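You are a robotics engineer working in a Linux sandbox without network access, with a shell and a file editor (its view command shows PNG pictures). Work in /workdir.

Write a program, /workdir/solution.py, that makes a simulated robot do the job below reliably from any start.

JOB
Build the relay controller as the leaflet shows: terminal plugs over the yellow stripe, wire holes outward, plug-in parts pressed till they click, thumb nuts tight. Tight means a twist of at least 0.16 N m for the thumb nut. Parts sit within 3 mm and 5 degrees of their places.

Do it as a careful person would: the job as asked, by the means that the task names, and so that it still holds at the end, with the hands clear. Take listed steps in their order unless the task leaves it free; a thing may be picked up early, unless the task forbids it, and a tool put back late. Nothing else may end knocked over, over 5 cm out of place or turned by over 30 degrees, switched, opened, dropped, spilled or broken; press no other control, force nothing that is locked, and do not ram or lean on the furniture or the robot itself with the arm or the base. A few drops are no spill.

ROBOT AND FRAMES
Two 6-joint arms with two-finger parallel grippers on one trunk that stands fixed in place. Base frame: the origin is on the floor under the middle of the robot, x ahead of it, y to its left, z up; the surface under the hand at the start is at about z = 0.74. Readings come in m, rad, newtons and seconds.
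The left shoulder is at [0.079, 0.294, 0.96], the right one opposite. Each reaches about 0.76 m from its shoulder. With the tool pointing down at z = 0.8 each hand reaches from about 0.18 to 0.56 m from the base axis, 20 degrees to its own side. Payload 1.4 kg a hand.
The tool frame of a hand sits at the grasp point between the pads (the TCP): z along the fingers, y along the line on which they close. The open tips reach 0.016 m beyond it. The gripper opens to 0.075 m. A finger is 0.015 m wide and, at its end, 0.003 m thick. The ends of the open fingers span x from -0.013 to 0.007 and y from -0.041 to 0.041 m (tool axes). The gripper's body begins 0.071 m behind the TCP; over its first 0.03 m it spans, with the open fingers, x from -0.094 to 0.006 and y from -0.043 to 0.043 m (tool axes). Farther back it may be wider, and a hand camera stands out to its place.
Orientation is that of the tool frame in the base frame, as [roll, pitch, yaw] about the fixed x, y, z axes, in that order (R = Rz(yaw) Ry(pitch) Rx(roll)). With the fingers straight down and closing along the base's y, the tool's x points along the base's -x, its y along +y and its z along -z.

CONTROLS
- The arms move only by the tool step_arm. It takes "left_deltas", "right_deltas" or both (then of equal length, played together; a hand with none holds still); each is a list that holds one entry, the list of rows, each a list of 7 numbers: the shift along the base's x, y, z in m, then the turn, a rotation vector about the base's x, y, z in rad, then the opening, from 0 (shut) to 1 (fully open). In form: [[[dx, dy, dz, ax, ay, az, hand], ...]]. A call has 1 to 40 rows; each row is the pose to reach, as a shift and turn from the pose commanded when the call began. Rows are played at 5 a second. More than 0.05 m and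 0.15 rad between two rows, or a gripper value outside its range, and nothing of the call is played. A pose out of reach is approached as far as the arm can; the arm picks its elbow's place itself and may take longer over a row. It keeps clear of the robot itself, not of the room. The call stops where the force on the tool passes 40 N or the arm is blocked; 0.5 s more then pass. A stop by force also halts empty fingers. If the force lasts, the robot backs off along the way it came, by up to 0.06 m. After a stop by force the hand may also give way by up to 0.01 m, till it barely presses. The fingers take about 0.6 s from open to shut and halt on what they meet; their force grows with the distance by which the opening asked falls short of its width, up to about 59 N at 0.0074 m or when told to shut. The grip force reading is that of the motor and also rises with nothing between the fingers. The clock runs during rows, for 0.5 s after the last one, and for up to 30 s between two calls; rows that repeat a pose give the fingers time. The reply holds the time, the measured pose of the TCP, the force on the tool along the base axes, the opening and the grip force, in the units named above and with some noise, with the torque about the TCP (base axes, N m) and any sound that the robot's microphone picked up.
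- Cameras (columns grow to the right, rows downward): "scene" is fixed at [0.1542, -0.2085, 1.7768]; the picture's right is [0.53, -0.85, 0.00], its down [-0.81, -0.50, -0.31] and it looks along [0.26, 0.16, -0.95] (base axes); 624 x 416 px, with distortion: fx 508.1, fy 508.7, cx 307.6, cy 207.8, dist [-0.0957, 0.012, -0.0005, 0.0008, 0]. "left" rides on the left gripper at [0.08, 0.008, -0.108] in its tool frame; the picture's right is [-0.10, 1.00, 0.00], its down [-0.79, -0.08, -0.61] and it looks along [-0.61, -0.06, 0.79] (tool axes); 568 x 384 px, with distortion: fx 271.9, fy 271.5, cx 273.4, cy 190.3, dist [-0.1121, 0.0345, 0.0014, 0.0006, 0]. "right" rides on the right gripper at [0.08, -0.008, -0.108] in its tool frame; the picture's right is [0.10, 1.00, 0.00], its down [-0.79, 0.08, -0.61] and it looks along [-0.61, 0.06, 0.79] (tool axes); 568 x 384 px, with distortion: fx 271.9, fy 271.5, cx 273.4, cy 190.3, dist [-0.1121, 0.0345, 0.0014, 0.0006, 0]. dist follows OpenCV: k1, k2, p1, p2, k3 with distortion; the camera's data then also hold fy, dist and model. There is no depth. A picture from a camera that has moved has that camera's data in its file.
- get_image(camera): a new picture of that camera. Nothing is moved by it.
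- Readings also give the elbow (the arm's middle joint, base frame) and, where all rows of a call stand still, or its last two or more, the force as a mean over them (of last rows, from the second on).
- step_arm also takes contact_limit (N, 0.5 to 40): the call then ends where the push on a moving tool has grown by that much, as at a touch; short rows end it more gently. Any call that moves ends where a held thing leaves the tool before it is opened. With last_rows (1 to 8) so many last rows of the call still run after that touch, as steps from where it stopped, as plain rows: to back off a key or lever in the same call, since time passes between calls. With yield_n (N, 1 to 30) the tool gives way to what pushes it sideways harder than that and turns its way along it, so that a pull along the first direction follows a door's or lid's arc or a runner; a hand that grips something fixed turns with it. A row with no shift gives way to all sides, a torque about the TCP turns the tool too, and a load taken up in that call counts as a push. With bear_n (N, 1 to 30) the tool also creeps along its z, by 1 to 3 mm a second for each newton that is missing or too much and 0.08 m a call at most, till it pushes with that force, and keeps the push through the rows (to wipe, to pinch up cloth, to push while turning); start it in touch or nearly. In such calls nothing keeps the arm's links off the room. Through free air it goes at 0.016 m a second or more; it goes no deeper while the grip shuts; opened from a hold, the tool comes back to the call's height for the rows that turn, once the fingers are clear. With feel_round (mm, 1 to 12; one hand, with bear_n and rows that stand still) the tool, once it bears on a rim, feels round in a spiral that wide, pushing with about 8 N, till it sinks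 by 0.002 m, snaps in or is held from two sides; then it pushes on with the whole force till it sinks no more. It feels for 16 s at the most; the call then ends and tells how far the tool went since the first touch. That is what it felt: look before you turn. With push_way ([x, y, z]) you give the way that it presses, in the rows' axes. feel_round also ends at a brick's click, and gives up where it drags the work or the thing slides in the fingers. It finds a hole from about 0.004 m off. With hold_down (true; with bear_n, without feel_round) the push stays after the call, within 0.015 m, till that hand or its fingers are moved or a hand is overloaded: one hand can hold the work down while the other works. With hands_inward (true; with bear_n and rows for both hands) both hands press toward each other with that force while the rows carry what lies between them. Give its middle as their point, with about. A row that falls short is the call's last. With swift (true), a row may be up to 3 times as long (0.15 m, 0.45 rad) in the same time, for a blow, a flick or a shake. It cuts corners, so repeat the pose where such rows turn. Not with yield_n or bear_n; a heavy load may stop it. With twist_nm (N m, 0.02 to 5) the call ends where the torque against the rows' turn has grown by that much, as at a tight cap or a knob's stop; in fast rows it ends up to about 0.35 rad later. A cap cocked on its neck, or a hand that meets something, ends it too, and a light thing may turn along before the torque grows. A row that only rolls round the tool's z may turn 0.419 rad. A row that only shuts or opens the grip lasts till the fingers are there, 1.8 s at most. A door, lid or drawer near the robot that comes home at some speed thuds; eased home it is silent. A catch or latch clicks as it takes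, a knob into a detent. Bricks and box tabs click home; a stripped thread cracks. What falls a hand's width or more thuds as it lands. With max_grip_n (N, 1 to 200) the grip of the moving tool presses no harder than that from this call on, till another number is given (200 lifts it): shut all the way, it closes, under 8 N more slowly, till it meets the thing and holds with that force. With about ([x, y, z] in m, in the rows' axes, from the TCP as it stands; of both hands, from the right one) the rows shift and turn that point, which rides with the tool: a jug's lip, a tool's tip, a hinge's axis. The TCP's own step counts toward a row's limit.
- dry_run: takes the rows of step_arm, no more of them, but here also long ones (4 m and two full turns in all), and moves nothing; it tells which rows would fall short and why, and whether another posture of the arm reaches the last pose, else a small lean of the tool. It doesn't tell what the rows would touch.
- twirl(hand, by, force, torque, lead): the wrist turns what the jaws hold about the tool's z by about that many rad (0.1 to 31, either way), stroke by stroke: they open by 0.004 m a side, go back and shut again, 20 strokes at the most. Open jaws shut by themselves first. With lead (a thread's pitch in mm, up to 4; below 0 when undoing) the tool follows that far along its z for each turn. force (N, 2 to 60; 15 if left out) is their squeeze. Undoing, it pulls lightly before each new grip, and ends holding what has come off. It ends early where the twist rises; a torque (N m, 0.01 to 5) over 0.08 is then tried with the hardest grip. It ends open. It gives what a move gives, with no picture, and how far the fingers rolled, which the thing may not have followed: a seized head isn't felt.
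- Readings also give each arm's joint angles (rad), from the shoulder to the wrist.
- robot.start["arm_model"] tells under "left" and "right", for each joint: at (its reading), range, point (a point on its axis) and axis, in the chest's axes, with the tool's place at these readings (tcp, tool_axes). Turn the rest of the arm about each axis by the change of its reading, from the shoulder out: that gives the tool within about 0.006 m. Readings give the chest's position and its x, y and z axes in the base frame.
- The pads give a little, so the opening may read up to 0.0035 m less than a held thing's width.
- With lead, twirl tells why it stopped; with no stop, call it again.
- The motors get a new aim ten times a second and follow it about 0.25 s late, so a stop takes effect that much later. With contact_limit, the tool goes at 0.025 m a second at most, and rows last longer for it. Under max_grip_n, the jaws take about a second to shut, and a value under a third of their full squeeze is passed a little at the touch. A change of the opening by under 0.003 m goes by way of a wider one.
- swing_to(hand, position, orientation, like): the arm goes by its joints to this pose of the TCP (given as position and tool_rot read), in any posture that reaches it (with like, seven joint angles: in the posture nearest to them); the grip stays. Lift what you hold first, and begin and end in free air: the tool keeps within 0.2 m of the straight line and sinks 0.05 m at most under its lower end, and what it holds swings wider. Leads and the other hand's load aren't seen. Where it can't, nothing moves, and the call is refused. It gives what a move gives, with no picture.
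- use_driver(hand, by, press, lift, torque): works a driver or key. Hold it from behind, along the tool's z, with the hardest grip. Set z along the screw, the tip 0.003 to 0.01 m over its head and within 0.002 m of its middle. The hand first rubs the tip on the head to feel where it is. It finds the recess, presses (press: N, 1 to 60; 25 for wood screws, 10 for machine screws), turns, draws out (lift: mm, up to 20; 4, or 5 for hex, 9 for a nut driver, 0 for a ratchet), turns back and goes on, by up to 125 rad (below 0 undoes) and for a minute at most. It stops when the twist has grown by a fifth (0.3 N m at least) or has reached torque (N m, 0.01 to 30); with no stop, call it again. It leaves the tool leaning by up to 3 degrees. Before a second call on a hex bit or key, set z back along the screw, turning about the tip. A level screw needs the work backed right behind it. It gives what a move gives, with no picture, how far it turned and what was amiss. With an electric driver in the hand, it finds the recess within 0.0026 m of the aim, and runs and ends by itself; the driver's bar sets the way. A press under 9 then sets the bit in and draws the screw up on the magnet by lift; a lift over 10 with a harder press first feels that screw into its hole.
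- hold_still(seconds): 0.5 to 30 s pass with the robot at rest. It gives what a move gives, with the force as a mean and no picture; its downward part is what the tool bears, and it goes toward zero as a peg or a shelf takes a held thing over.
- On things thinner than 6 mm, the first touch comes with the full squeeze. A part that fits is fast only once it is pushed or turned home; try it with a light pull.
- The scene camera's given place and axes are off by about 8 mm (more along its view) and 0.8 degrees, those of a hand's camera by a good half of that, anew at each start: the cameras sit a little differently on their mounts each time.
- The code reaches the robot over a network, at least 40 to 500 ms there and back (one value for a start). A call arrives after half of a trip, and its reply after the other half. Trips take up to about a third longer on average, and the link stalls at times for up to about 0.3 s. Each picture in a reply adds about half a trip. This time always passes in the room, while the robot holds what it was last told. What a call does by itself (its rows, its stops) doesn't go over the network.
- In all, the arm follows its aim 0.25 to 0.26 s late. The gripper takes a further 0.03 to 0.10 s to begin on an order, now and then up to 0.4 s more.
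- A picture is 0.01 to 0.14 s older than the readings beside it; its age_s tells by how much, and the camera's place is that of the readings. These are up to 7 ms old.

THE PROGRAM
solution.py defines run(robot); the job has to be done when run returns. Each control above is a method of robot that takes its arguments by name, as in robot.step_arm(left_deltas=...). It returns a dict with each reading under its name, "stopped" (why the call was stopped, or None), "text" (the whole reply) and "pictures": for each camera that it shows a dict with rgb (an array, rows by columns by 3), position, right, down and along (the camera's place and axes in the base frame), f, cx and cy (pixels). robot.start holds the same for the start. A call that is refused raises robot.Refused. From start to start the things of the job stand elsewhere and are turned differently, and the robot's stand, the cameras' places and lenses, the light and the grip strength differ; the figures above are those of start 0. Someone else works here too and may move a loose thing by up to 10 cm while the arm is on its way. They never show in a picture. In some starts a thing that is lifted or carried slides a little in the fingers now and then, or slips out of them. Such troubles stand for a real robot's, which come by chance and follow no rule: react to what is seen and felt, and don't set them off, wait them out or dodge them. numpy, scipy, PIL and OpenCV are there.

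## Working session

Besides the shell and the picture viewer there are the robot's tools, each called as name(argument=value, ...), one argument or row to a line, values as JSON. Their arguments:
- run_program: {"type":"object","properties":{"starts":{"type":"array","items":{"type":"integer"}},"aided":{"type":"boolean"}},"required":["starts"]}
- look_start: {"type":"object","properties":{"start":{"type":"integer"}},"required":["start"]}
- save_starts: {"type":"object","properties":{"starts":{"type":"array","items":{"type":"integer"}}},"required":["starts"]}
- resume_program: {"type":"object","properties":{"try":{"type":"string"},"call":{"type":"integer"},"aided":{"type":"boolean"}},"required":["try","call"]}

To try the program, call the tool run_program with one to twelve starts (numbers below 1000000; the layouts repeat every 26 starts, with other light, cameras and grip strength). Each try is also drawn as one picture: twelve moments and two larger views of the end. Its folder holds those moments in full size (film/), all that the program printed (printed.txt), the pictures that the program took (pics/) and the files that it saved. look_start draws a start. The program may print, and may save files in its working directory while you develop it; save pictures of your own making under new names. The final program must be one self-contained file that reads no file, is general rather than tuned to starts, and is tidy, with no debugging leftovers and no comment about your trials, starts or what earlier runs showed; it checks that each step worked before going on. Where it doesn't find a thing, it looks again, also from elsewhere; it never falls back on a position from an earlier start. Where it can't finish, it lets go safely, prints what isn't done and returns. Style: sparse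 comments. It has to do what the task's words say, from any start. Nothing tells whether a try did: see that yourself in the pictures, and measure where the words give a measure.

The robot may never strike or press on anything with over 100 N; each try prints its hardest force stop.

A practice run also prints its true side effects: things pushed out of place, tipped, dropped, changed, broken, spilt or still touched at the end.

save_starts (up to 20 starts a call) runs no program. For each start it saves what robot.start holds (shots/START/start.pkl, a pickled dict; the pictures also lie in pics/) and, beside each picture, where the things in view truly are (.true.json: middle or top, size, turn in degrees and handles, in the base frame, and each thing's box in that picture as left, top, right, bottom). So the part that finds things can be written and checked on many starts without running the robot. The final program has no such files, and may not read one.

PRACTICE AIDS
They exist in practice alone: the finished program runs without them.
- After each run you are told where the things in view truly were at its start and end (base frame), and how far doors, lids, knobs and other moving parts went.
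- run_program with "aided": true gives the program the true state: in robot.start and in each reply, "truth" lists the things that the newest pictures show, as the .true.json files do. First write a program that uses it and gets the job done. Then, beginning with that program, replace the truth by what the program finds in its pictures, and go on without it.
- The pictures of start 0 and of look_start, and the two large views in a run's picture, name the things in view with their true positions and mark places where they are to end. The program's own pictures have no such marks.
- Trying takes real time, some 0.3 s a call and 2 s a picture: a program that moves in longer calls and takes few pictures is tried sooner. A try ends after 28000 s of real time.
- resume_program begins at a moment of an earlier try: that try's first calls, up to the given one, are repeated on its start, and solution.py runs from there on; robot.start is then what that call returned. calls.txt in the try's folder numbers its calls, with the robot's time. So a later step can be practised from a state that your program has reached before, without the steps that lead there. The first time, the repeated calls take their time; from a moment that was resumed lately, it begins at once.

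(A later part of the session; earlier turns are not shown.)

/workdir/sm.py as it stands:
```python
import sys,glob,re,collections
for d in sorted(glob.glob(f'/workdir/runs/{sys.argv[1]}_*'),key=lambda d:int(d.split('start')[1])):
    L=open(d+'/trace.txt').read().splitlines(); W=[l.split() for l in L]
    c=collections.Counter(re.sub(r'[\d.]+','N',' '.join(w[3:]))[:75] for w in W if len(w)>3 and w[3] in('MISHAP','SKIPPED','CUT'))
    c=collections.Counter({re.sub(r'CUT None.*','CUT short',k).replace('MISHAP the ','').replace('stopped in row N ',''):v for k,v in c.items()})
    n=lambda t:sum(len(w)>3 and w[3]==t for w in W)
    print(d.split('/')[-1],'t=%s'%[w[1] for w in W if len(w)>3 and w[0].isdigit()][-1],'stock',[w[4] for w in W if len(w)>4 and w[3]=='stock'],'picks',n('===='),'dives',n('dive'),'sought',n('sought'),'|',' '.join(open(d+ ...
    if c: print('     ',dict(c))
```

run_program(
  starts=[0,2,6,7,9,15,16,17,22,23,8,10],
)

```text
start 0: the program ran to its end; ended at 3026 s after 1989 calls; force stops 0; side effects: none; picture: runs/013_start0/film.png
truly, at the start (base frame, m): short spacer middle [0.463, -0.242, 0.754], turned 123.0 degrees; long spacer middle [0.238, -0.048, 0.759], turned -54.0 degrees; short spacer middle [0.499, -0.149, 0.754], turned -11.0 degrees; long spacer middle [0.442, -0.313, 0.767], turned -42.0 degrees; short spacer middle [0.539, -0.111, 0.754], turned 79.0 degrees; long spacer middle [0.243, -0.197, 0.759], turned -44.0 degrees; short spacer middle [0.565, -0.162, 0.746], turned -2.0 degrees; long spacer middle [0.608, -0.339, 0.759], turned -75.0 degrees; main board middle [0.381, 0.374, 0.761], turned 174.0 degrees; clear cover middle [0.332, -0.25, 0.767], turned -90.0 degrees; plug-in relay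 middle [0.677, 0.229, 0.755], turned 83.0 degrees; plug-in relay middle [0.457, 0.206, 0.763], turned -5.0 degrees; plug-in relay middle [0.574, 0.088, 0.75], turned 0.0 degrees; green terminal plug middle [0.484, 0.078, 0.758], turned -27.0 degrees; orange terminal plug middle [0.533, -0.058, 0.758], turned -33.0 degrees; processor module middle [0.624, 0.273, 0.749], turned -14.0 degrees
truly, at the end (base frame, m): short spacer middle [0.4, -0.086, 0.759], turned 16.0 degrees; long spacer middle [0.238, -0.048, 0.759], turned -54.0 degrees; short spacer middle [0.295, -0.086, 0.759], turned 127.0 degrees; long spacer middle [0.442, -0.313, 0.767], turned -42.0 degrees; short spacer middle [0.295, 0.074, 0.759], turned 115.0 degrees; long spacer middle [0.243, -0.197, 0.759], turned -44.0 degrees; short spacer middle [0.4, 0.074, 0.759], turned 46.0 degrees; long spacer middle [0.608, -0.339, 0.759], turned -75.0 degrees; main board middle [0.348, 0.125, 0.796], turned 180.0 degrees; clear cover middle [0.333, -0.246, 0.767], turned -82.0 degrees; plug-in relay middle [0.308, -0.368, 0.758], turned -27.0 degrees; plug-in relay middle [0.329, -0.296, 0.775], turned 99.0 degrees; plug-in relay middle [0.417, 0.099, 0.813], turned -90.0 degrees; green terminal plug middle [0.474, 0.039, 0.755], turned -28.0 degrees; orange terminal plug middle [0.534, -0.058, 0.758], turned -33.0 degrees; processor module middle [0.624, 0.273, 0.749], turned -14.0 degrees
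Not done: relay
wall 4427 calls 4292 cpu 121

start 2: the program ran to its end; ended at 2373 s after 1505 calls; force stops 0; side effects: none; picture: runs/013_start2/film.png
truly, at the start (base frame, m): short spacer middle [0.479, -0.028, 0.754], turned 28.0 degrees; long spacer middle [0.523, 0.043, 0.767], turned 141.0 degrees; short spacer middle [0.447, 0.115, 0.754], turned 77.0 degrees; long spacer middle [0.49, -0.233, 0.767], turned -28.0 degrees; short spacer middle [0.532, 0.077, 0.754], turned -70.0 degrees; long spacer middle [0.415, -0.113, 0.767], turned -19.0 degrees; short spacer middle [0.603, -0.266, 0.746], turned 129.0 degrees; long spacer middle [0.474, -0.092, 0.767], turned 179.0 degrees; main board middle [0.341, 0.416, 0.763], turned 122.0 degrees; clear cover middle [0.353, -0.294, 0.764], turned 53.0 degrees; plug-in relay middle [0.454, 0.165, 0.763], turned -26.0 degrees; plug-in relay middle [0.576, -0.039, 0.755], turned -14.0 degrees; plug-in relay middle [0.225, 0.232, 0.755], turned 149.0 degrees; green terminal plug middle [0.489, 0.366, 0.758], turned 57.0 degrees; orange terminal plug middle [0.53, -0.008, 0.758], turned 75.0 degrees; processor module middle [0.541, 0.212, 0.757], turned -109.0 degrees
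truly, at the end (base frame, m): long spacer middle [0.4, 0.125, 0.785], turned 127.0 degrees; long spacer middle [0.399, -0.034, 0.785], turned 153.0 degrees; long spacer middle [0.294, 0.125, 0.785], turned 16.0 degrees; main board middle [0.346, 0.045, 0.778], turned -90.0 degrees; clear cover middle [0.347, 0.045, 0.815], turned 90.0 degrees; plug-in relay middle [0.384, 0.085, 0.785], turned -90.0 degrees; plug-in relay middle [0.384, 0.005, 0.785], turned -90.0 degrees; plug-in relay middle [0.384, 0.045, 0.785], turned 90.0 degrees; green terminal plug middle [0.297, 0.073, 0.78], turned -90.0 degrees; orange terminal plug middle [0.297, 0.015, 0.78], turned -90.0 degrees; processor module middle [0.342, 0.102, 0.779], turned -90.0 degrees; thumb nut middle [0.399, 0.126, 0.815], turned 61.0 degrees; thumb nut middle [0.399, -0.034, 0.815], turned 163.0 degrees; thumb nut middle [0.294, -0.035, 0.815], turned -169.0 degrees; thumb nut middle [0.294, 0.125, 0.815], turned -83.0 degrees; label feeder middle [0.32, 0.822, 0.777], turned 180.0 degrees
wall 3568 calls 3430 cpu 115

start 6: the program ran to its end; ended at 758 s after 487 calls; force stops 0; side effects: none; picture: runs/013_start6/film.png
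truly, at the start (base frame, m): short spacer middle [0.452, -0.286, 0.754], turned 40.0 degrees; long spacer middle [0.57, 0.224, 0.759], turned 20.0 degrees; short spacer middle [0.239, -0.165, 0.746], turned 90.0 degrees; long spacer middle [0.486, 0.0, 0.767], turned -112.0 degrees; short spacer middle [0.531, 0.01, 0.754], turned -47.0 degrees; long spacer middle [0.515, -0.305, 0.767], turned -147.0 degrees; short spacer middle [0.381, -0.323, 0.754], turned 104.0 degrees; long spacer middle [0.547, -0.094, 0.767], turned -151.0 degrees; main board middle [0.326, 0.387, 0.766], turned 4.0 degrees; clear cover middle [0.332, -0.2, 0.767], turned -90.0 degrees; plug-in relay middle [0.255, 0.243, 0.763], turned 147.0 degrees; plug-in relay middle [0.586, 0.328, 0.755], turned -112.0 degrees; plug-in relay middle [0.349, 0.223, 0.763], turned -83.0 degrees; green terminal plug middle [0.523, 0.28, 0.758], turned -64.0 degrees; orange terminal plug middle [0.571, 0.058, 0.747], turned -118.0 degrees; processor module middle [0.466, 0.439, 0.756], turned -131.0 degrees
truly, at the end (base frame, m): long spacer middle [0.57, 0.224, 0.759], turned 20.0 degrees; long spacer middle [0.515, -0.305, 0.767], turned -147.0 degrees; long spacer middle [0.547, -0.094, 0.767], turned -151.0 degrees; main board middle [0.346, 0.046, 0.778], turned -90.0 degrees; clear cover middle [0.335, -0.199, 0.767], turned -88.0 degrees; plug-in relay middle [0.384, 0.046, 0.785], turned 90.0 degrees; plug-in relay middle [0.384, 0.006, 0.785], turned -90.0 degrees; plug-in relay middle [0.384, 0.086, 0.785], turned -90.0 degrees; green terminal plug middle [0.523, 0.28, 0.758], turned -64.0 degrees; orange terminal plug middle [0.318, -0.311, 0.755], turned -2.0 degrees; processor module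 middle [0.466, 0.44, 0.756], turned -131.0 degrees; thumb nut middle [0.501, -0.121, 0.755], turned -171.0 degrees; thumb nut middle [0.51, 0.36, 0.755], turned 170.0 degrees; thumb nut middle [0.534, 0.133, 0.755], turned 93.0 degrees; thumb nut middle [0.476, -0.239, 0.755], turned -81.0 degrees; label feeder middle [0.32, 0.822, 0.777], turned 180.0 degrees
Not done: orange plug
wall 898 calls 808 cpu 62

start 7: the program ran to its end; ended at 1791 s after 1339 calls; force stops 0; side effects: none; picture: runs/013_start7/film.png
truly, at the start (base frame, m): short spacer middle [0.573, -0.217, 0.746], turned -82.0 degrees; long spacer middle [0.236, -0.282, 0.759], turned -28.0 degrees; short spacer middle [0.232, -0.171, 0.746], turned -85.0 degrees; long spacer middle [0.54, -0.105, 0.767], turned 114.0 degrees; short spacer middle [0.544, -0.191, 0.754], turned -82.0 degrees; long spacer middle [0.447, -0.528, 0.767], turned -103.0 degrees; short spacer middle [0.47, -0.273, 0.754], turned -177.0 degrees; long spacer middle [0.461, -0.237, 0.767], turned 28.0 degrees; main board middle [0.295, 0.105, 0.769], turned -107.0 degrees; clear cover middle [0.288, -0.458, 0.767], turned -84.0 degrees; plug-in relay middle [0.404, 0.264, 0.75], turned 24.0 degrees; plug-in relay middle [0.491, -0.049, 0.763], turned 161.0 degrees; plug-in relay middle [0.443, 0.213, 0.763], turned 177.0 degrees; green terminal plug middle [0.435, 0.126, 0.758], turned 108.0 degrees; processor module middle [0.469, 0.033, 0.757], turned -116.0 degrees; thumb nut middle [0.597, 0.079, 0.747], turned 105.0 degrees
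truly, at the end (base frame, m): short spacer middle [0.295, -0.236, 0.759], turned -157.0 degrees; long spacer middle [0.296, -0.076, 0.786], turned -23.0 degrees; short spacer middle [0.295, -0.075, 0.759], turned -63.0 degrees; long spacer middle [0.295, -0.236, 0.786], turned 127.0 degrees; long spacer middle [0.4, -0.076, 0.785], turned 135.0 degrees; long spacer middle [0.4, -0.235, 0.785], turned 42.0 degrees; main board middle [0.348, -0.156, 0.778], turned -90.0 degrees; clear cover middle [0.347, -0.156, 0.815], turned 90.0 degrees; plug-in relay middle [0.386, -0.156, 0.785], turned 90.0 degrees; plug-in relay middle [0.386, -0.196, 0.785], turned -90.0 degrees; plug-in relay middle [0.386, -0.116, 0.785], turned 90.0 degrees; green terminal plug middle [0.299, -0.128, 0.78], turned -90.0 degrees; orange terminal plug middle [0.299, -0.186, 0.78], turned -90.0 degrees; processor module middle [0.344, -0.099, 0.779], turned -90.0 degrees; thumb nut middle [0.4, -0.076, 0.815], turned 45.0 degrees; thumb nut middle [0.561, 0.013, 0.751], turned -126.0 degrees
Not done: thumb nut
wall 2335 calls 2203 cpu 115

start 9: the program ran to its end; ended at 1925 s after 1071 calls; force stops 0; side effects: rc nut1 is still touched; picture: runs/013_start9/film.png
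truly, at the start (base frame, m): short spacer middle [0.573, -0.255, 0.746], turned -6.0 degrees; long spacer middle [0.699, -0.361, 0.759], turned 150.0 degrees; short spacer middle [0.413, -0.195, 0.754], turned -148.0 degrees; long spacer middle [0.564, -0.069, 0.759], turned -89.0 degrees; short spacer middle [0.24, -0.351, 0.746], turned 167.0 degrees; long spacer middle [0.565, -0.36, 0.759], turned 69.0 degrees; short spacer middle [0.623, -0.331, 0.746], turned -164.0 degrees; long spacer middle [0.488, -0.4, 0.767], turned -27.0 degrees; main board middle [0.37, 0.33, 0.762], turned 138.0 degrees; clear cover middle [0.347, -0.319, 0.767], turned -101.0 degrees; plug-in relay middle [0.515, 0.286, 0.763], turned 174.0 degrees; plug-in relay middle [0.622, 0.189, 0.755], turned -21.0 degrees; plug-in relay middle [0.403, 0.107, 0.763], turned 100.0 degrees; green terminal plug middle [0.548, 0.206, 0.758], turned 106.0 degrees; orange terminal plug middle [0.545, -0.019, 0.758], turned -70.0 degrees; processor module middle [0.234, -0.113, 0.753], turned 165.0 degrees
truly, at the end (base frame, m): long spacer middle [0.293, 0.025, 0.785], turned -112.0 degrees; short spacer middle [0.399, -0.135, 0.759], turned 16.0 degrees; long spacer middle [0.4, 0.025, 0.785], turned -70.0 degrees; short spacer middle [0.294, -0.134, 0.759], turned 114.0 degrees; long spacer middle [0.294, -0.134, 0.785], turned -86.0 degrees; long spacer middle [0.399, -0.135, 0.785], turned 1.0 degrees; main board middle [0.346, -0.055, 0.778], turned -90.0 degrees; clear cover middle [0.347, -0.054, 0.815], turned -90.0 degrees; plug-in relay middle [0.384, -0.055, 0.785], turned 90.0 degrees; plug-in relay middle [0.384, -0.095, 0.785], turned -91.0 degrees; plug-in relay middle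 [0.384, -0.015, 0.786], turned 90.0 degrees; green terminal plug middle [0.297, -0.027, 0.78], turned -91.0 degrees; processor module middle [0.342, 0.002, 0.779], turned -91.0 degrees; thumb nut middle [0.294, 0.025, 0.815], turned 78.0 degrees; thumb nut middle [0.271, -0.471, 0.964], turned 149.0 degrees; thumb nut middle [0.399, -0.135, 0.815], turned 156.0 degrees
Not done: thumb nut
wall 2563 calls 2462 cpu 83

start 15: the program ran to its end; ended at 1242 s after 745 calls; force stops 0; side effects: none; picture: runs/013_start15/film.png
truly, at the start (base frame, m): short spacer middle [0.517, 0.012, 0.754], turned -81.0 degrees; long spacer middle [0.241, -0.291, 0.759], turned 25.0 degrees; short spacer middle [0.459, -0.047, 0.754], turned 163.0 degrees; long spacer middle [0.466, -0.487, 0.767], turned 175.0 degrees; short spacer middle [0.59, -0.384, 0.746], turned -49.0 degrees; long spacer middle [0.505, -0.09, 0.767], turned -157.0 degrees; short spacer middle [0.346, -0.287, 0.754], turned 45.0 degrees; long spacer middle [0.418, -0.317, 0.767], turned 23.0 degrees; main board middle [0.332, 0.09, 0.769], turned -90.0 degrees; clear cover middle [0.337, -0.467, 0.766], turned -160.0 degrees; plug-in relay middle [0.492, 0.072, 0.763], turned 69.0 degrees; plug-in relay middle [0.48, -0.223, 0.763], turned 163.0 degrees; plug-in relay middle [0.578, 0.173, 0.75], turned 38.0 degrees; green terminal plug middle [0.239, 0.044, 0.75], turned 80.0 degrees; orange terminal plug middle [0.7, 0.122, 0.75], turned 23.0 degrees; processor module middle [0.567, 0.06, 0.754], turned 36.0 degrees
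truly, at the end (base frame, m): short spacer middle [0.294, -0.075, 0.759], turned -113.0 degrees; long spacer middle [0.294, -0.075, 0.785], turned 139.0 degrees; short spacer middle [0.399, -0.075, 0.759], turned -12.0 degrees; short spacer middle [0.294, -0.234, 0.759], turned 5.0 degrees; long spacer middle [0.294, -0.235, 0.785], turned -152.0 degrees; long spacer middle [0.399, -0.235, 0.785], turned 35.0 degrees; main board middle [0.346, -0.154, 0.778], turned -90.0 degrees; clear cover middle [0.347, -0.154, 0.815], turned -90.0 degrees; plug-in relay middle [0.384, -0.114, 0.785], turned 89.0 degrees; plug-in relay middle [0.384, -0.194, 0.785], turned 90.0 degrees; plug-in relay middle [0.384, -0.154, 0.785], turned 90.0 degrees; green terminal plug middle [0.297, -0.126, 0.78], turned -90.0 degrees; orange terminal plug middle [0.297, -0.184, 0.78], turned -90.0 degrees; thumb nut middle [0.294, -0.075, 0.815], turned 91.0 degrees; thumb nut middle [0.399, -0.075, 0.815], turned 26.0 degrees; thumb nut middle [0.399, -0.235, 0.815], turned -98.0 degrees
wall 2031 calls 1941 cpu 61

start 16: the program ran to its end; ended at 1269 s after 885 calls; force stops 0; side effects: none; picture: runs/013_start16/film.png
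truly, at the start (base frame, m): short spacer middle [0.555, -0.405, 0.754], turned -151.0 degrees; long spacer middle [0.651, -0.115, 0.767], turned 142.0 degrees; short spacer middle [0.692, -0.414, 0.746], turned 74.0 degrees; long spacer middle [0.551, -0.128, 0.767], turned 27.0 degrees; short spacer middle [0.339, -0.292, 0.746], turned -58.0 degrees; long spacer middle [0.338, -0.191, 0.759], turned 66.0 degrees; short spacer middle [0.589, -0.318, 0.754], turned 33.0 degrees; long spacer middle [0.588, -0.393, 0.767], turned 0.0 degrees; main board middle [0.416, 0.257, 0.768], turned -91.0 degrees; clear cover middle [0.432, -0.3, 0.767], turned -90.0 degrees; plug-in relay middle [0.666, 0.22, 0.755], turned 11.0 degrees; plug-in relay middle [0.641, -0.03, 0.763], turned -160.0 degrees; plug-in relay middle [0.55, 0.334, 0.763], turned -104.0 degrees; green terminal plug middle [0.646, 0.01, 0.758], turned -14.0 degrees; orange terminal plug middle [0.606, 0.329, 0.758], turned 12.0 degrees; processor module middle [0.665, 0.174, 0.754], turned -99.0 degrees
truly, at the end (base frame, m): short spacer middle [0.394, -0.136, 0.759], turned -78.0 degrees; long spacer middle [0.651, -0.115, 0.767], turned 142.0 degrees; long spacer middle [0.551, -0.128, 0.767], turned 27.0 degrees; short spacer middle [0.5, -0.134, 0.759], turned -28.0 degrees; long spacer middle [0.338, -0.191, 0.759], turned 66.0 degrees; short spacer middle [0.395, 0.024, 0.759], turned 112.0 degrees; long spacer middle [0.588, -0.393, 0.767], turned 0.0 degrees; main board middle [0.416, 0.257, 0.768], turned -91.0 degrees; clear cover middle [0.431, -0.301, 0.767], turned -90.0 degrees; plug-in relay middle [0.666, 0.22, 0.755], turned 11.0 degrees; plug-in relay middle [0.641, -0.03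, 0.763], turned -160.0 degrees; plug-in relay middle [0.55, 0.334, 0.763], turned -104.0 degrees; green terminal plug middle [0.646, 0.01, 0.758], turned -14.0 degrees; orange terminal plug middle [0.606, 0.329, 0.758], turned 12.0 degrees; processor module middle [0.665, 0.174, 0.754], turned -98.0 degrees; thumb nut middle [0.566, -0.257, 0.755], turned -61.0 degrees
Not done: short spacer
wall 1322 calls 1188 cpu 107

start 17: the program ran to its end; ended at 1684 s after 1122 calls; force stops 0; side effects: none; picture: runs/013_start17/film.png
truly, at the start (base frame, m): short spacer middle [0.536, -0.183, 0.754], turned 45.0 degrees; long spacer middle [0.543, -0.116, 0.767], turned -47.0 degrees; short spacer middle [0.542, -0.502, 0.746], turned 180.0 degrees; long spacer middle [0.449, -0.342, 0.767], turned 138.0 degrees; short spacer middle [0.564, -0.322, 0.746], turned 66.0 degrees; long spacer middle [0.465, -0.39, 0.767], turned 26.0 degrees; short spacer middle [0.457, -0.494, 0.754], turned 2.0 degrees; long spacer middle [0.333, -0.288, 0.767], turned 118.0 degrees; main board middle [0.308, 0.109, 0.769], turned 97.0 degrees; clear cover middle [0.32, -0.445, 0.763], turned -132.0 degrees; plug-in relay middle [0.423, 0.32, 0.754], turned -174.0 degrees; plug-in relay middle [0.436, 0.22, 0.763], turned -98.0 degrees; plug-in relay middle [0.427, 0.071, 0.763], turned 101.0 degrees; green terminal plug middle [0.531, 0.245, 0.758], turned 113.0 degrees; orange terminal plug middle [0.651, 0.155, 0.75], turned -12.0 degrees; processor module middle [0.234, -0.123, 0.753], turned -93.0 degrees
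truly, at the end (base frame, m): short spacer middle [0.4, -0.025, 0.759], turned -111.0 degrees; long spacer middle [0.295, -0.026, 0.785], turned -107.0 degrees; short spacer middle [0.295, -0.185, 0.759], turned -84.0 degrees; long spacer middle [0.4, -0.185, 0.785], turned 159.0 degrees; short spacer middle [0.294, -0.025, 0.759], turned 123.0 degrees; long spacer middle [0.4, -0.025, 0.785], turned 67.0 degrees; short spacer middle [0.4, -0.186, 0.759], turned 50.0 degrees; long spacer middle [0.295, -0.185, 0.785], turned 16.0 degrees; main board middle [0.347, -0.106, 0.778], turned -90.0 degrees; clear cover middle [0.348, -0.105, 0.815], turned -90.0 degrees; plug-in relay middle [0.385, -0.146, 0.785], turned 90.0 degrees; plug-in relay middle [0.385, -0.106, 0.785], turned -90.0 degrees; plug-in relay middle [0.385, -0.066, 0.785], turned 91.0 degrees; green terminal plug middle [0.298, -0.078, 0.78], turned -90.0 degrees; orange terminal plug middle [0.298, -0.136, 0.78], turned -89.0 degrees; processor module middle [0.343, -0.049, 0.779], turned -90.0 degrees
Not done: thumb nut
wall 2270 calls 2151 cpu 99

start 22: the program ran to its end; ended at 1340 s after 848 calls; force stops 0; side effects: none; picture: runs/013_start22/film.png
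truly, at the start (base frame, m): short spacer middle [0.232, -0.075, 0.746], turned 121.0 degrees; long spacer middle [0.24, -0.006, 0.759], turned -83.0 degrees; short spacer middle [0.562, -0.043, 0.746], turned -90.0 degrees; long spacer middle [0.476, 0.026, 0.767], turned 172.0 degrees; short spacer middle [0.537, -0.391, 0.754], turned -6.0 degrees; long spacer middle [0.566, -0.313, 0.759], turned 9.0 degrees; short spacer middle [0.239, -0.127, 0.746], turned 93.0 degrees; long spacer middle [0.551, -0.237, 0.767], turned -54.0 degrees; main board middle [0.334, 0.364, 0.763], turned 75.0 degrees; clear cover middle [0.312, -0.344, 0.764], turned 125.0 degrees; plug-in relay middle [0.575, 0.085, 0.75], turned 81.0 degrees; plug-in relay middle [0.628, 0.337, 0.755], turned -107.0 degrees; plug-in relay middle [0.335, 0.157, 0.763], turned -120.0 degrees; green terminal plug middle [0.598, 0.266, 0.75], turned 102.0 degrees; orange terminal plug middle [0.456, -0.05, 0.758], turned -165.0 degrees; processor module middle [0.535, 0.016, 0.757], turned 26.0 degrees
truly, at the end (base frame, m): long spacer middle [0.294, 0.074, 0.785], turned -86.0 degrees; long spacer middle [0.398, 0.074, 0.785], turned -14.0 degrees; long spacer middle [0.293, -0.086, 0.785], turned 171.0 degrees; long spacer middle [0.399, -0.085, 0.785], turned -12.0 degrees; main board middle [0.346, -0.006, 0.778], turned -90.0 degrees; clear cover middle [0.347, -0.005, 0.815], turned -90.0 degrees; plug-in relay middle [0.384, -0.046, 0.785], turned -90.0 degrees; plug-in relay middle [0.384, -0.006, 0.785], turned -90.0 degrees; plug-in relay middle [0.384, 0.034, 0.785], turned 90.0 degrees; green terminal plug middle [0.297, 0.022, 0.78], turned -90.0 degrees; orange terminal plug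 middle [0.297, -0.036, 0.78], turned -90.0 degrees; processor module middle [0.342, 0.051, 0.779], turned -90.0 degrees; thumb nut middle [0.294, 0.075, 0.815], turned 146.0 degrees; thumb nut middle [0.399, 0.074, 0.815], turned -9.0 degrees; thumb nut middle [0.294, -0.085, 0.815], turned -15.0 degrees; thumb nut middle [0.399, -0.086, 0.815], turned -72.0 degrees
wall 2082 calls 1994 cpu 68

start 23: the program ran to its end; ended at 1717 s after 896 calls; force stops 0; side effects: none; picture: runs/013_start23/film.png
truly, at the start (base frame, m): short spacer middle [0.24, -0.01, 0.746], turned -177.0 degrees; long spacer middle [0.409, -0.462, 0.767], turned 82.0 degrees; short spacer middle [0.513, -0.286, 0.754], turned 167.0 degrees; long spacer middle [0.426, -0.494, 0.767], turned -172.0 degrees; short spacer middle [0.477, -0.46, 0.754], turned 129.0 degrees; long spacer middle [0.518, -0.127, 0.767], turned 152.0 degrees; short spacer middle [0.243, -0.266, 0.746], turned -173.0 degrees; long spacer middle [0.458, -0.374, 0.767], turned 53.0 degrees; main board middle [0.335, 0.087, 0.769], turned -179.0 degrees; clear cover middle [0.332, -0.35, 0.767], turned -90.0 degrees; plug-in relay middle [0.572, 0.189, 0.75], turned 6.0 degrees; plug-in relay middle [0.231, -0.111, 0.75], turned -31.0 degrees; plug-in relay middle [0.467, 0.134, 0.763], turned -75.0 degrees; green terminal plug middle [0.54, 0.017, 0.758], turned 63.0 degrees; orange terminal plug middle [0.463, 0.256, 0.758], turned 24.0 degrees; processor module middle [0.536, 0.258, 0.757], turned -161.0 degrees
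truly, at the end (base frame, m): long spacer middle [0.399, -0.186, 0.785], turned 142.0 degrees; long spacer middle [0.294, -0.185, 0.785], turned -171.0 degrees; short spacer middle [0.399, -0.185, 0.759], turned -175.0 degrees; long spacer middle [0.4, -0.025, 0.785], turned 159.0 degrees; short spacer middle [0.294, -0.186, 0.759], turned -106.0 degrees; main board middle [0.346, -0.106, 0.778], turned -90.0 degrees; clear cover middle [0.348, -0.106, 0.815], turned 90.0 degrees; plug-in relay middle [0.384, -0.146, 0.785], turned 90.0 degrees; plug-in relay middle [0.384, -0.106, 0.785], turned -90.0 degrees; plug-in relay middle [0.384, -0.066, 0.785], turned -90.0 degrees; green terminal plug middle [0.297, -0.078, 0.78], turned -90.0 degrees; orange terminal plug middle [0.297, -0.136, 0.78], turned -90.0 degrees; processor module middle [0.342, -0.049, 0.779], turned -90.0 degrees; thumb nut middle [0.294, -0.025, 0.815], turned 71.0 degrees; thumb nut middle [0.294, -0.185, 0.815], turned 86.0 degrees; thumb nut middle [0.399, -0.185, 0.815], turned -164.0 degrees
wall 2421 calls 2325 cpu 71

start 8: the program ran to its end; ended at 1776 s after 1035 calls; force stops 0; side effects: none; picture: runs/013_start8/film.png
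truly, at the start (base frame, m): short spacer middle [0.547, -0.244, 0.754], turned -7.0 degrees; long spacer middle [0.283, -0.195, 0.746], turned 89.0 degrees; short spacer middle [0.523, -0.272, 0.754], turned -83.0 degrees; long spacer middle [0.626, 0.046, 0.759], turned -172.0 degrees; short spacer middle [0.713, -0.241, 0.746], turned 37.0 degrees; long spacer middle [0.701, -0.347, 0.759], turned -125.0 degrees; short spacer middle [0.287, -0.309, 0.746], turned -89.0 degrees; long spacer middle [0.498, -0.241, 0.767], turned -87.0 degrees; main board middle [0.382, 0.24, 0.769], turned -90.0 degrees; clear cover middle [0.382, -0.25, 0.767], turned -90.0 degrees; plug-in relay middle [0.628, 0.143, 0.754], turned 93.0 degrees; plug-in relay middle [0.552, 0.198, 0.763], turned 158.0 degrees; plug-in relay middle [0.626, -0.035, 0.755], turned -118.0 degrees; green terminal plug middle [0.452, 0.361, 0.758], turned 138.0 degrees; orange terminal plug middle [0.514, 0.402, 0.747], turned 133.0 degrees; processor module middle [0.615, 0.248, 0.754], turned 71.0 degrees
truly, at the end (base frame, m): long spacer middle [0.35, 0.083, 0.785], turned 44.0 degrees; long spacer middle [0.45, 0.075, 0.785], turned 154.0 degrees; short spacer middle [0.449, -0.084, 0.759], turned 31.0 degrees; main board middle [0.396, -0.004, 0.778], turned -90.0 degrees; clear cover middle [0.397, -0.004, 0.815], turned -90.0 degrees; plug-in relay middle [0.434, -0.004, 0.785], turned 90.0 degrees; plug-in relay middle [0.435, 0.036, 0.785], turned 90.0 degrees; green terminal plug middle [0.347, 0.024, 0.78], turned -90.0 degrees; processor module middle [0.393, 0.053, 0.779], turned -90.0 degrees; thumb nut middle [0.449, 0.076, 0.815], turned -50.0 degrees; thumb nut middle [0.344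, 0.076, 0.815], turned -108.0 degrees; label feeder middle [0.37, 0.772, 0.777], turned 180.0 degrees; order label middle [0.37, 0.805, 0.816], turned 180.0 degrees
wall 2754 calls 2650 cpu 77

start 10: the program ran to its end; ended at 1490 s after 758 calls; force stops 0; side effects: none; picture: runs/013_start10/film.png
truly, at the start (base frame, m): short spacer middle [0.341, -0.276, 0.754], turned 147.0 degrees; long spacer middle [0.319, -0.201, 0.767], turned -170.0 degrees; short spacer middle [0.718, -0.313, 0.746], turned 44.0 degrees; long spacer middle [0.577, 0.071, 0.767], turned 82.0 degrees; short spacer middle [0.495, -0.459, 0.746], turned -100.0 degrees; long spacer middle [0.554, -0.361, 0.767], turned 62.0 degrees; short spacer middle [0.616, -0.428, 0.746], turned -155.0 degrees; long spacer middle [0.453, -0.21, 0.767], turned -83.0 degrees; main board middle [0.382, 0.19, 0.769], turned -90.0 degrees; clear cover middle [0.373, -0.378, 0.765], turned -8.0 degrees; plug-in relay middle [0.53, 0.237, 0.763], turned 90.0 degrees; plug-in relay middle [0.633, 0.249, 0.755], turned -102.0 degrees; plug-in relay middle [0.628, 0.011, 0.75], turned -32.0 degrees; green terminal plug middle [0.634, 0.198, 0.75], turned -81.0 degrees; orange terminal plug middle [0.515, 0.157, 0.758], turned 40.0 degrees; processor module middle [0.598, -0.137, 0.757], turned 19.0 degrees
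truly, at the end (base frame, m): short spacer middle [0.344, -0.135, 0.759], turned 145.0 degrees; long spacer middle [0.449, -0.134, 0.785], turned -6.0 degrees; short spacer middle [0.449, 0.025, 0.759], turned -132.0 degrees; long spacer middle [0.45, 0.024, 0.785], turned 81.0 degrees; short spacer middle [0.449, -0.135, 0.759], turned 93.0 degrees; long spacer middle [0.344, 0.025, 0.785], turned -63.0 degrees; short spacer middle [0.344, 0.025, 0.759], turned -50.0 degrees; long spacer middle [0.344, -0.135, 0.785], turned -62.0 degrees; main board middle [0.397, -0.056, 0.778], turned -90.0 degrees; clear cover middle [0.396, -0.055, 0.815], turned 90.0 degrees; plug-in relay middle [0.435, -0.016, 0.785], turned 90.0 degrees; plug-in relay middle [0.435, -0.056, 0.785], turned -90.0 degrees; plug-in relay middle [0.434, -0.096, 0.785], turned 90.0 degrees; green terminal plug middle [0.348, -0.027, 0.78], turned -90.0 degrees; orange terminal plug middle [0.347, -0.085, 0.78], turned -90.0 degrees; processor module middle [0.393, 0.001, 0.779], turned -90.0 degrees
wall 2282 calls 2197 cpu 63
```

```bash
cd /workdir && python sm.py 013 | head -120 && wc -l src/*.py
```

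```text
013_start0 t=3009.1 stock ['20'] picks 23 dives 131 sought 8 | Not done: relay wall 4427 calls 4292 cpu 121
      {'CUT short': 8, "fingers don't get round the relay": 2, "relay isn't in the fingers": 2}
013_start2 t=2354.3 stock ['20'] picks 53 dives 40 sought 3 | wall 3568 calls 3430 cpu 115
      {"trunk is in the right arm's way": 4, 'CUT short': 2, "fingers don't get round the thumb nut": 21, "trunk is in the left arm's way": 1, "thumb nut isn't in the fingers": 2, "SKIPPED the trunk is in the right arm's way": 1}
013_start6 t=735.5 stock ['20'] picks 16 dives 10 sought 6 | Not done: orange plug wall 898 calls 808 cpu 62
      {"SKIPPED the trunk is in the left arm's way": 1}
013_start7 t=1782.2 stock ['20'] picks 67 dives 23 sought 1 | Not done: thumb nut wall 2335 calls 2203 cpu 115
      {"short spacer isn't in the fingers": 1, "SKIPPED the trunk is in the right arm's way": 8, "trunk is in the left arm's way": 11, "trunk is in the right arm's way": 19, "SKIPPED the trunk is in the left arm's way": 3, 'CUT short': 1, "fingers don't get round the thumb nut": 12, 'right arm was held up: None': 6}
013_start8 t=1759.0 stock ['20'] picks 28 dives 37 sought 1 | wall 2754 calls 2650 cpu 77
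013_start9 t=1903.8 stock ['20'] picks 35 dives 36 sought 0 | Not done: thumb nut wall 2563 calls 2462 cpu 83
      {'CUT short': 3, "trunk is in the left arm's way": 2, "SKIPPED the trunk is in the left arm's way": 1, "trunk is in the right arm's way": 21}
013_start10 t=1472.6 stock ['20'] picks 23 dives 21 sought 1 | wall 2282 calls 2197 cpu 63
      {"short spacer isn't where it was": 1, "SKIPPED the trunk is in the right arm's way": 1}
013_start15 t=1229.1 stock ['20'] picks 22 dives 21 sought 0 | wall 2031 calls 1941 cpu 61
013_start16 t=1249.7 stock ['19'] picks 4 dives 9 sought 29 | Not done: short spacer wall 1322 calls 1188 cpu 107
013_start17 t=1669.3 stock ['20'] picks 39 dives 36 sought 6 | Not done: thumb nut wall 2270 calls 2151 cpu 99
      {"short spacer isn't in the fingers": 3, "trunk is in the left arm's way": 2, "SKIPPED the trunk is in the left arm's way": 2, "processor module isn't where it was": 1, "trunk is in the right arm's way": 23}
013_start22 t=1319.7 stock ['20'] picks 24 dives 20 sought 0 | wall 2082 calls 1994 cpu 68
      {'CUT short': 4, "fingers don't get round the short spacer": 2}
013_start23 t=1696.3 stock ['20'] picks 29 dives 20 sought 0 | wall 2421 calls 2325 cpu 71
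      {"relay isn't where it was": 1, "trunk is in the right arm's way": 10}
  164 src/10_kin.py
  439 src/20_vision.py
  206 src/30_models.py
  152 src/35_calib.py
  212 src/40_arm.py
  164 src/50_find.py
  172 src/55_bench.py
  203 src/60_plan.py
  353 src/70_job.py
 2065 total
```

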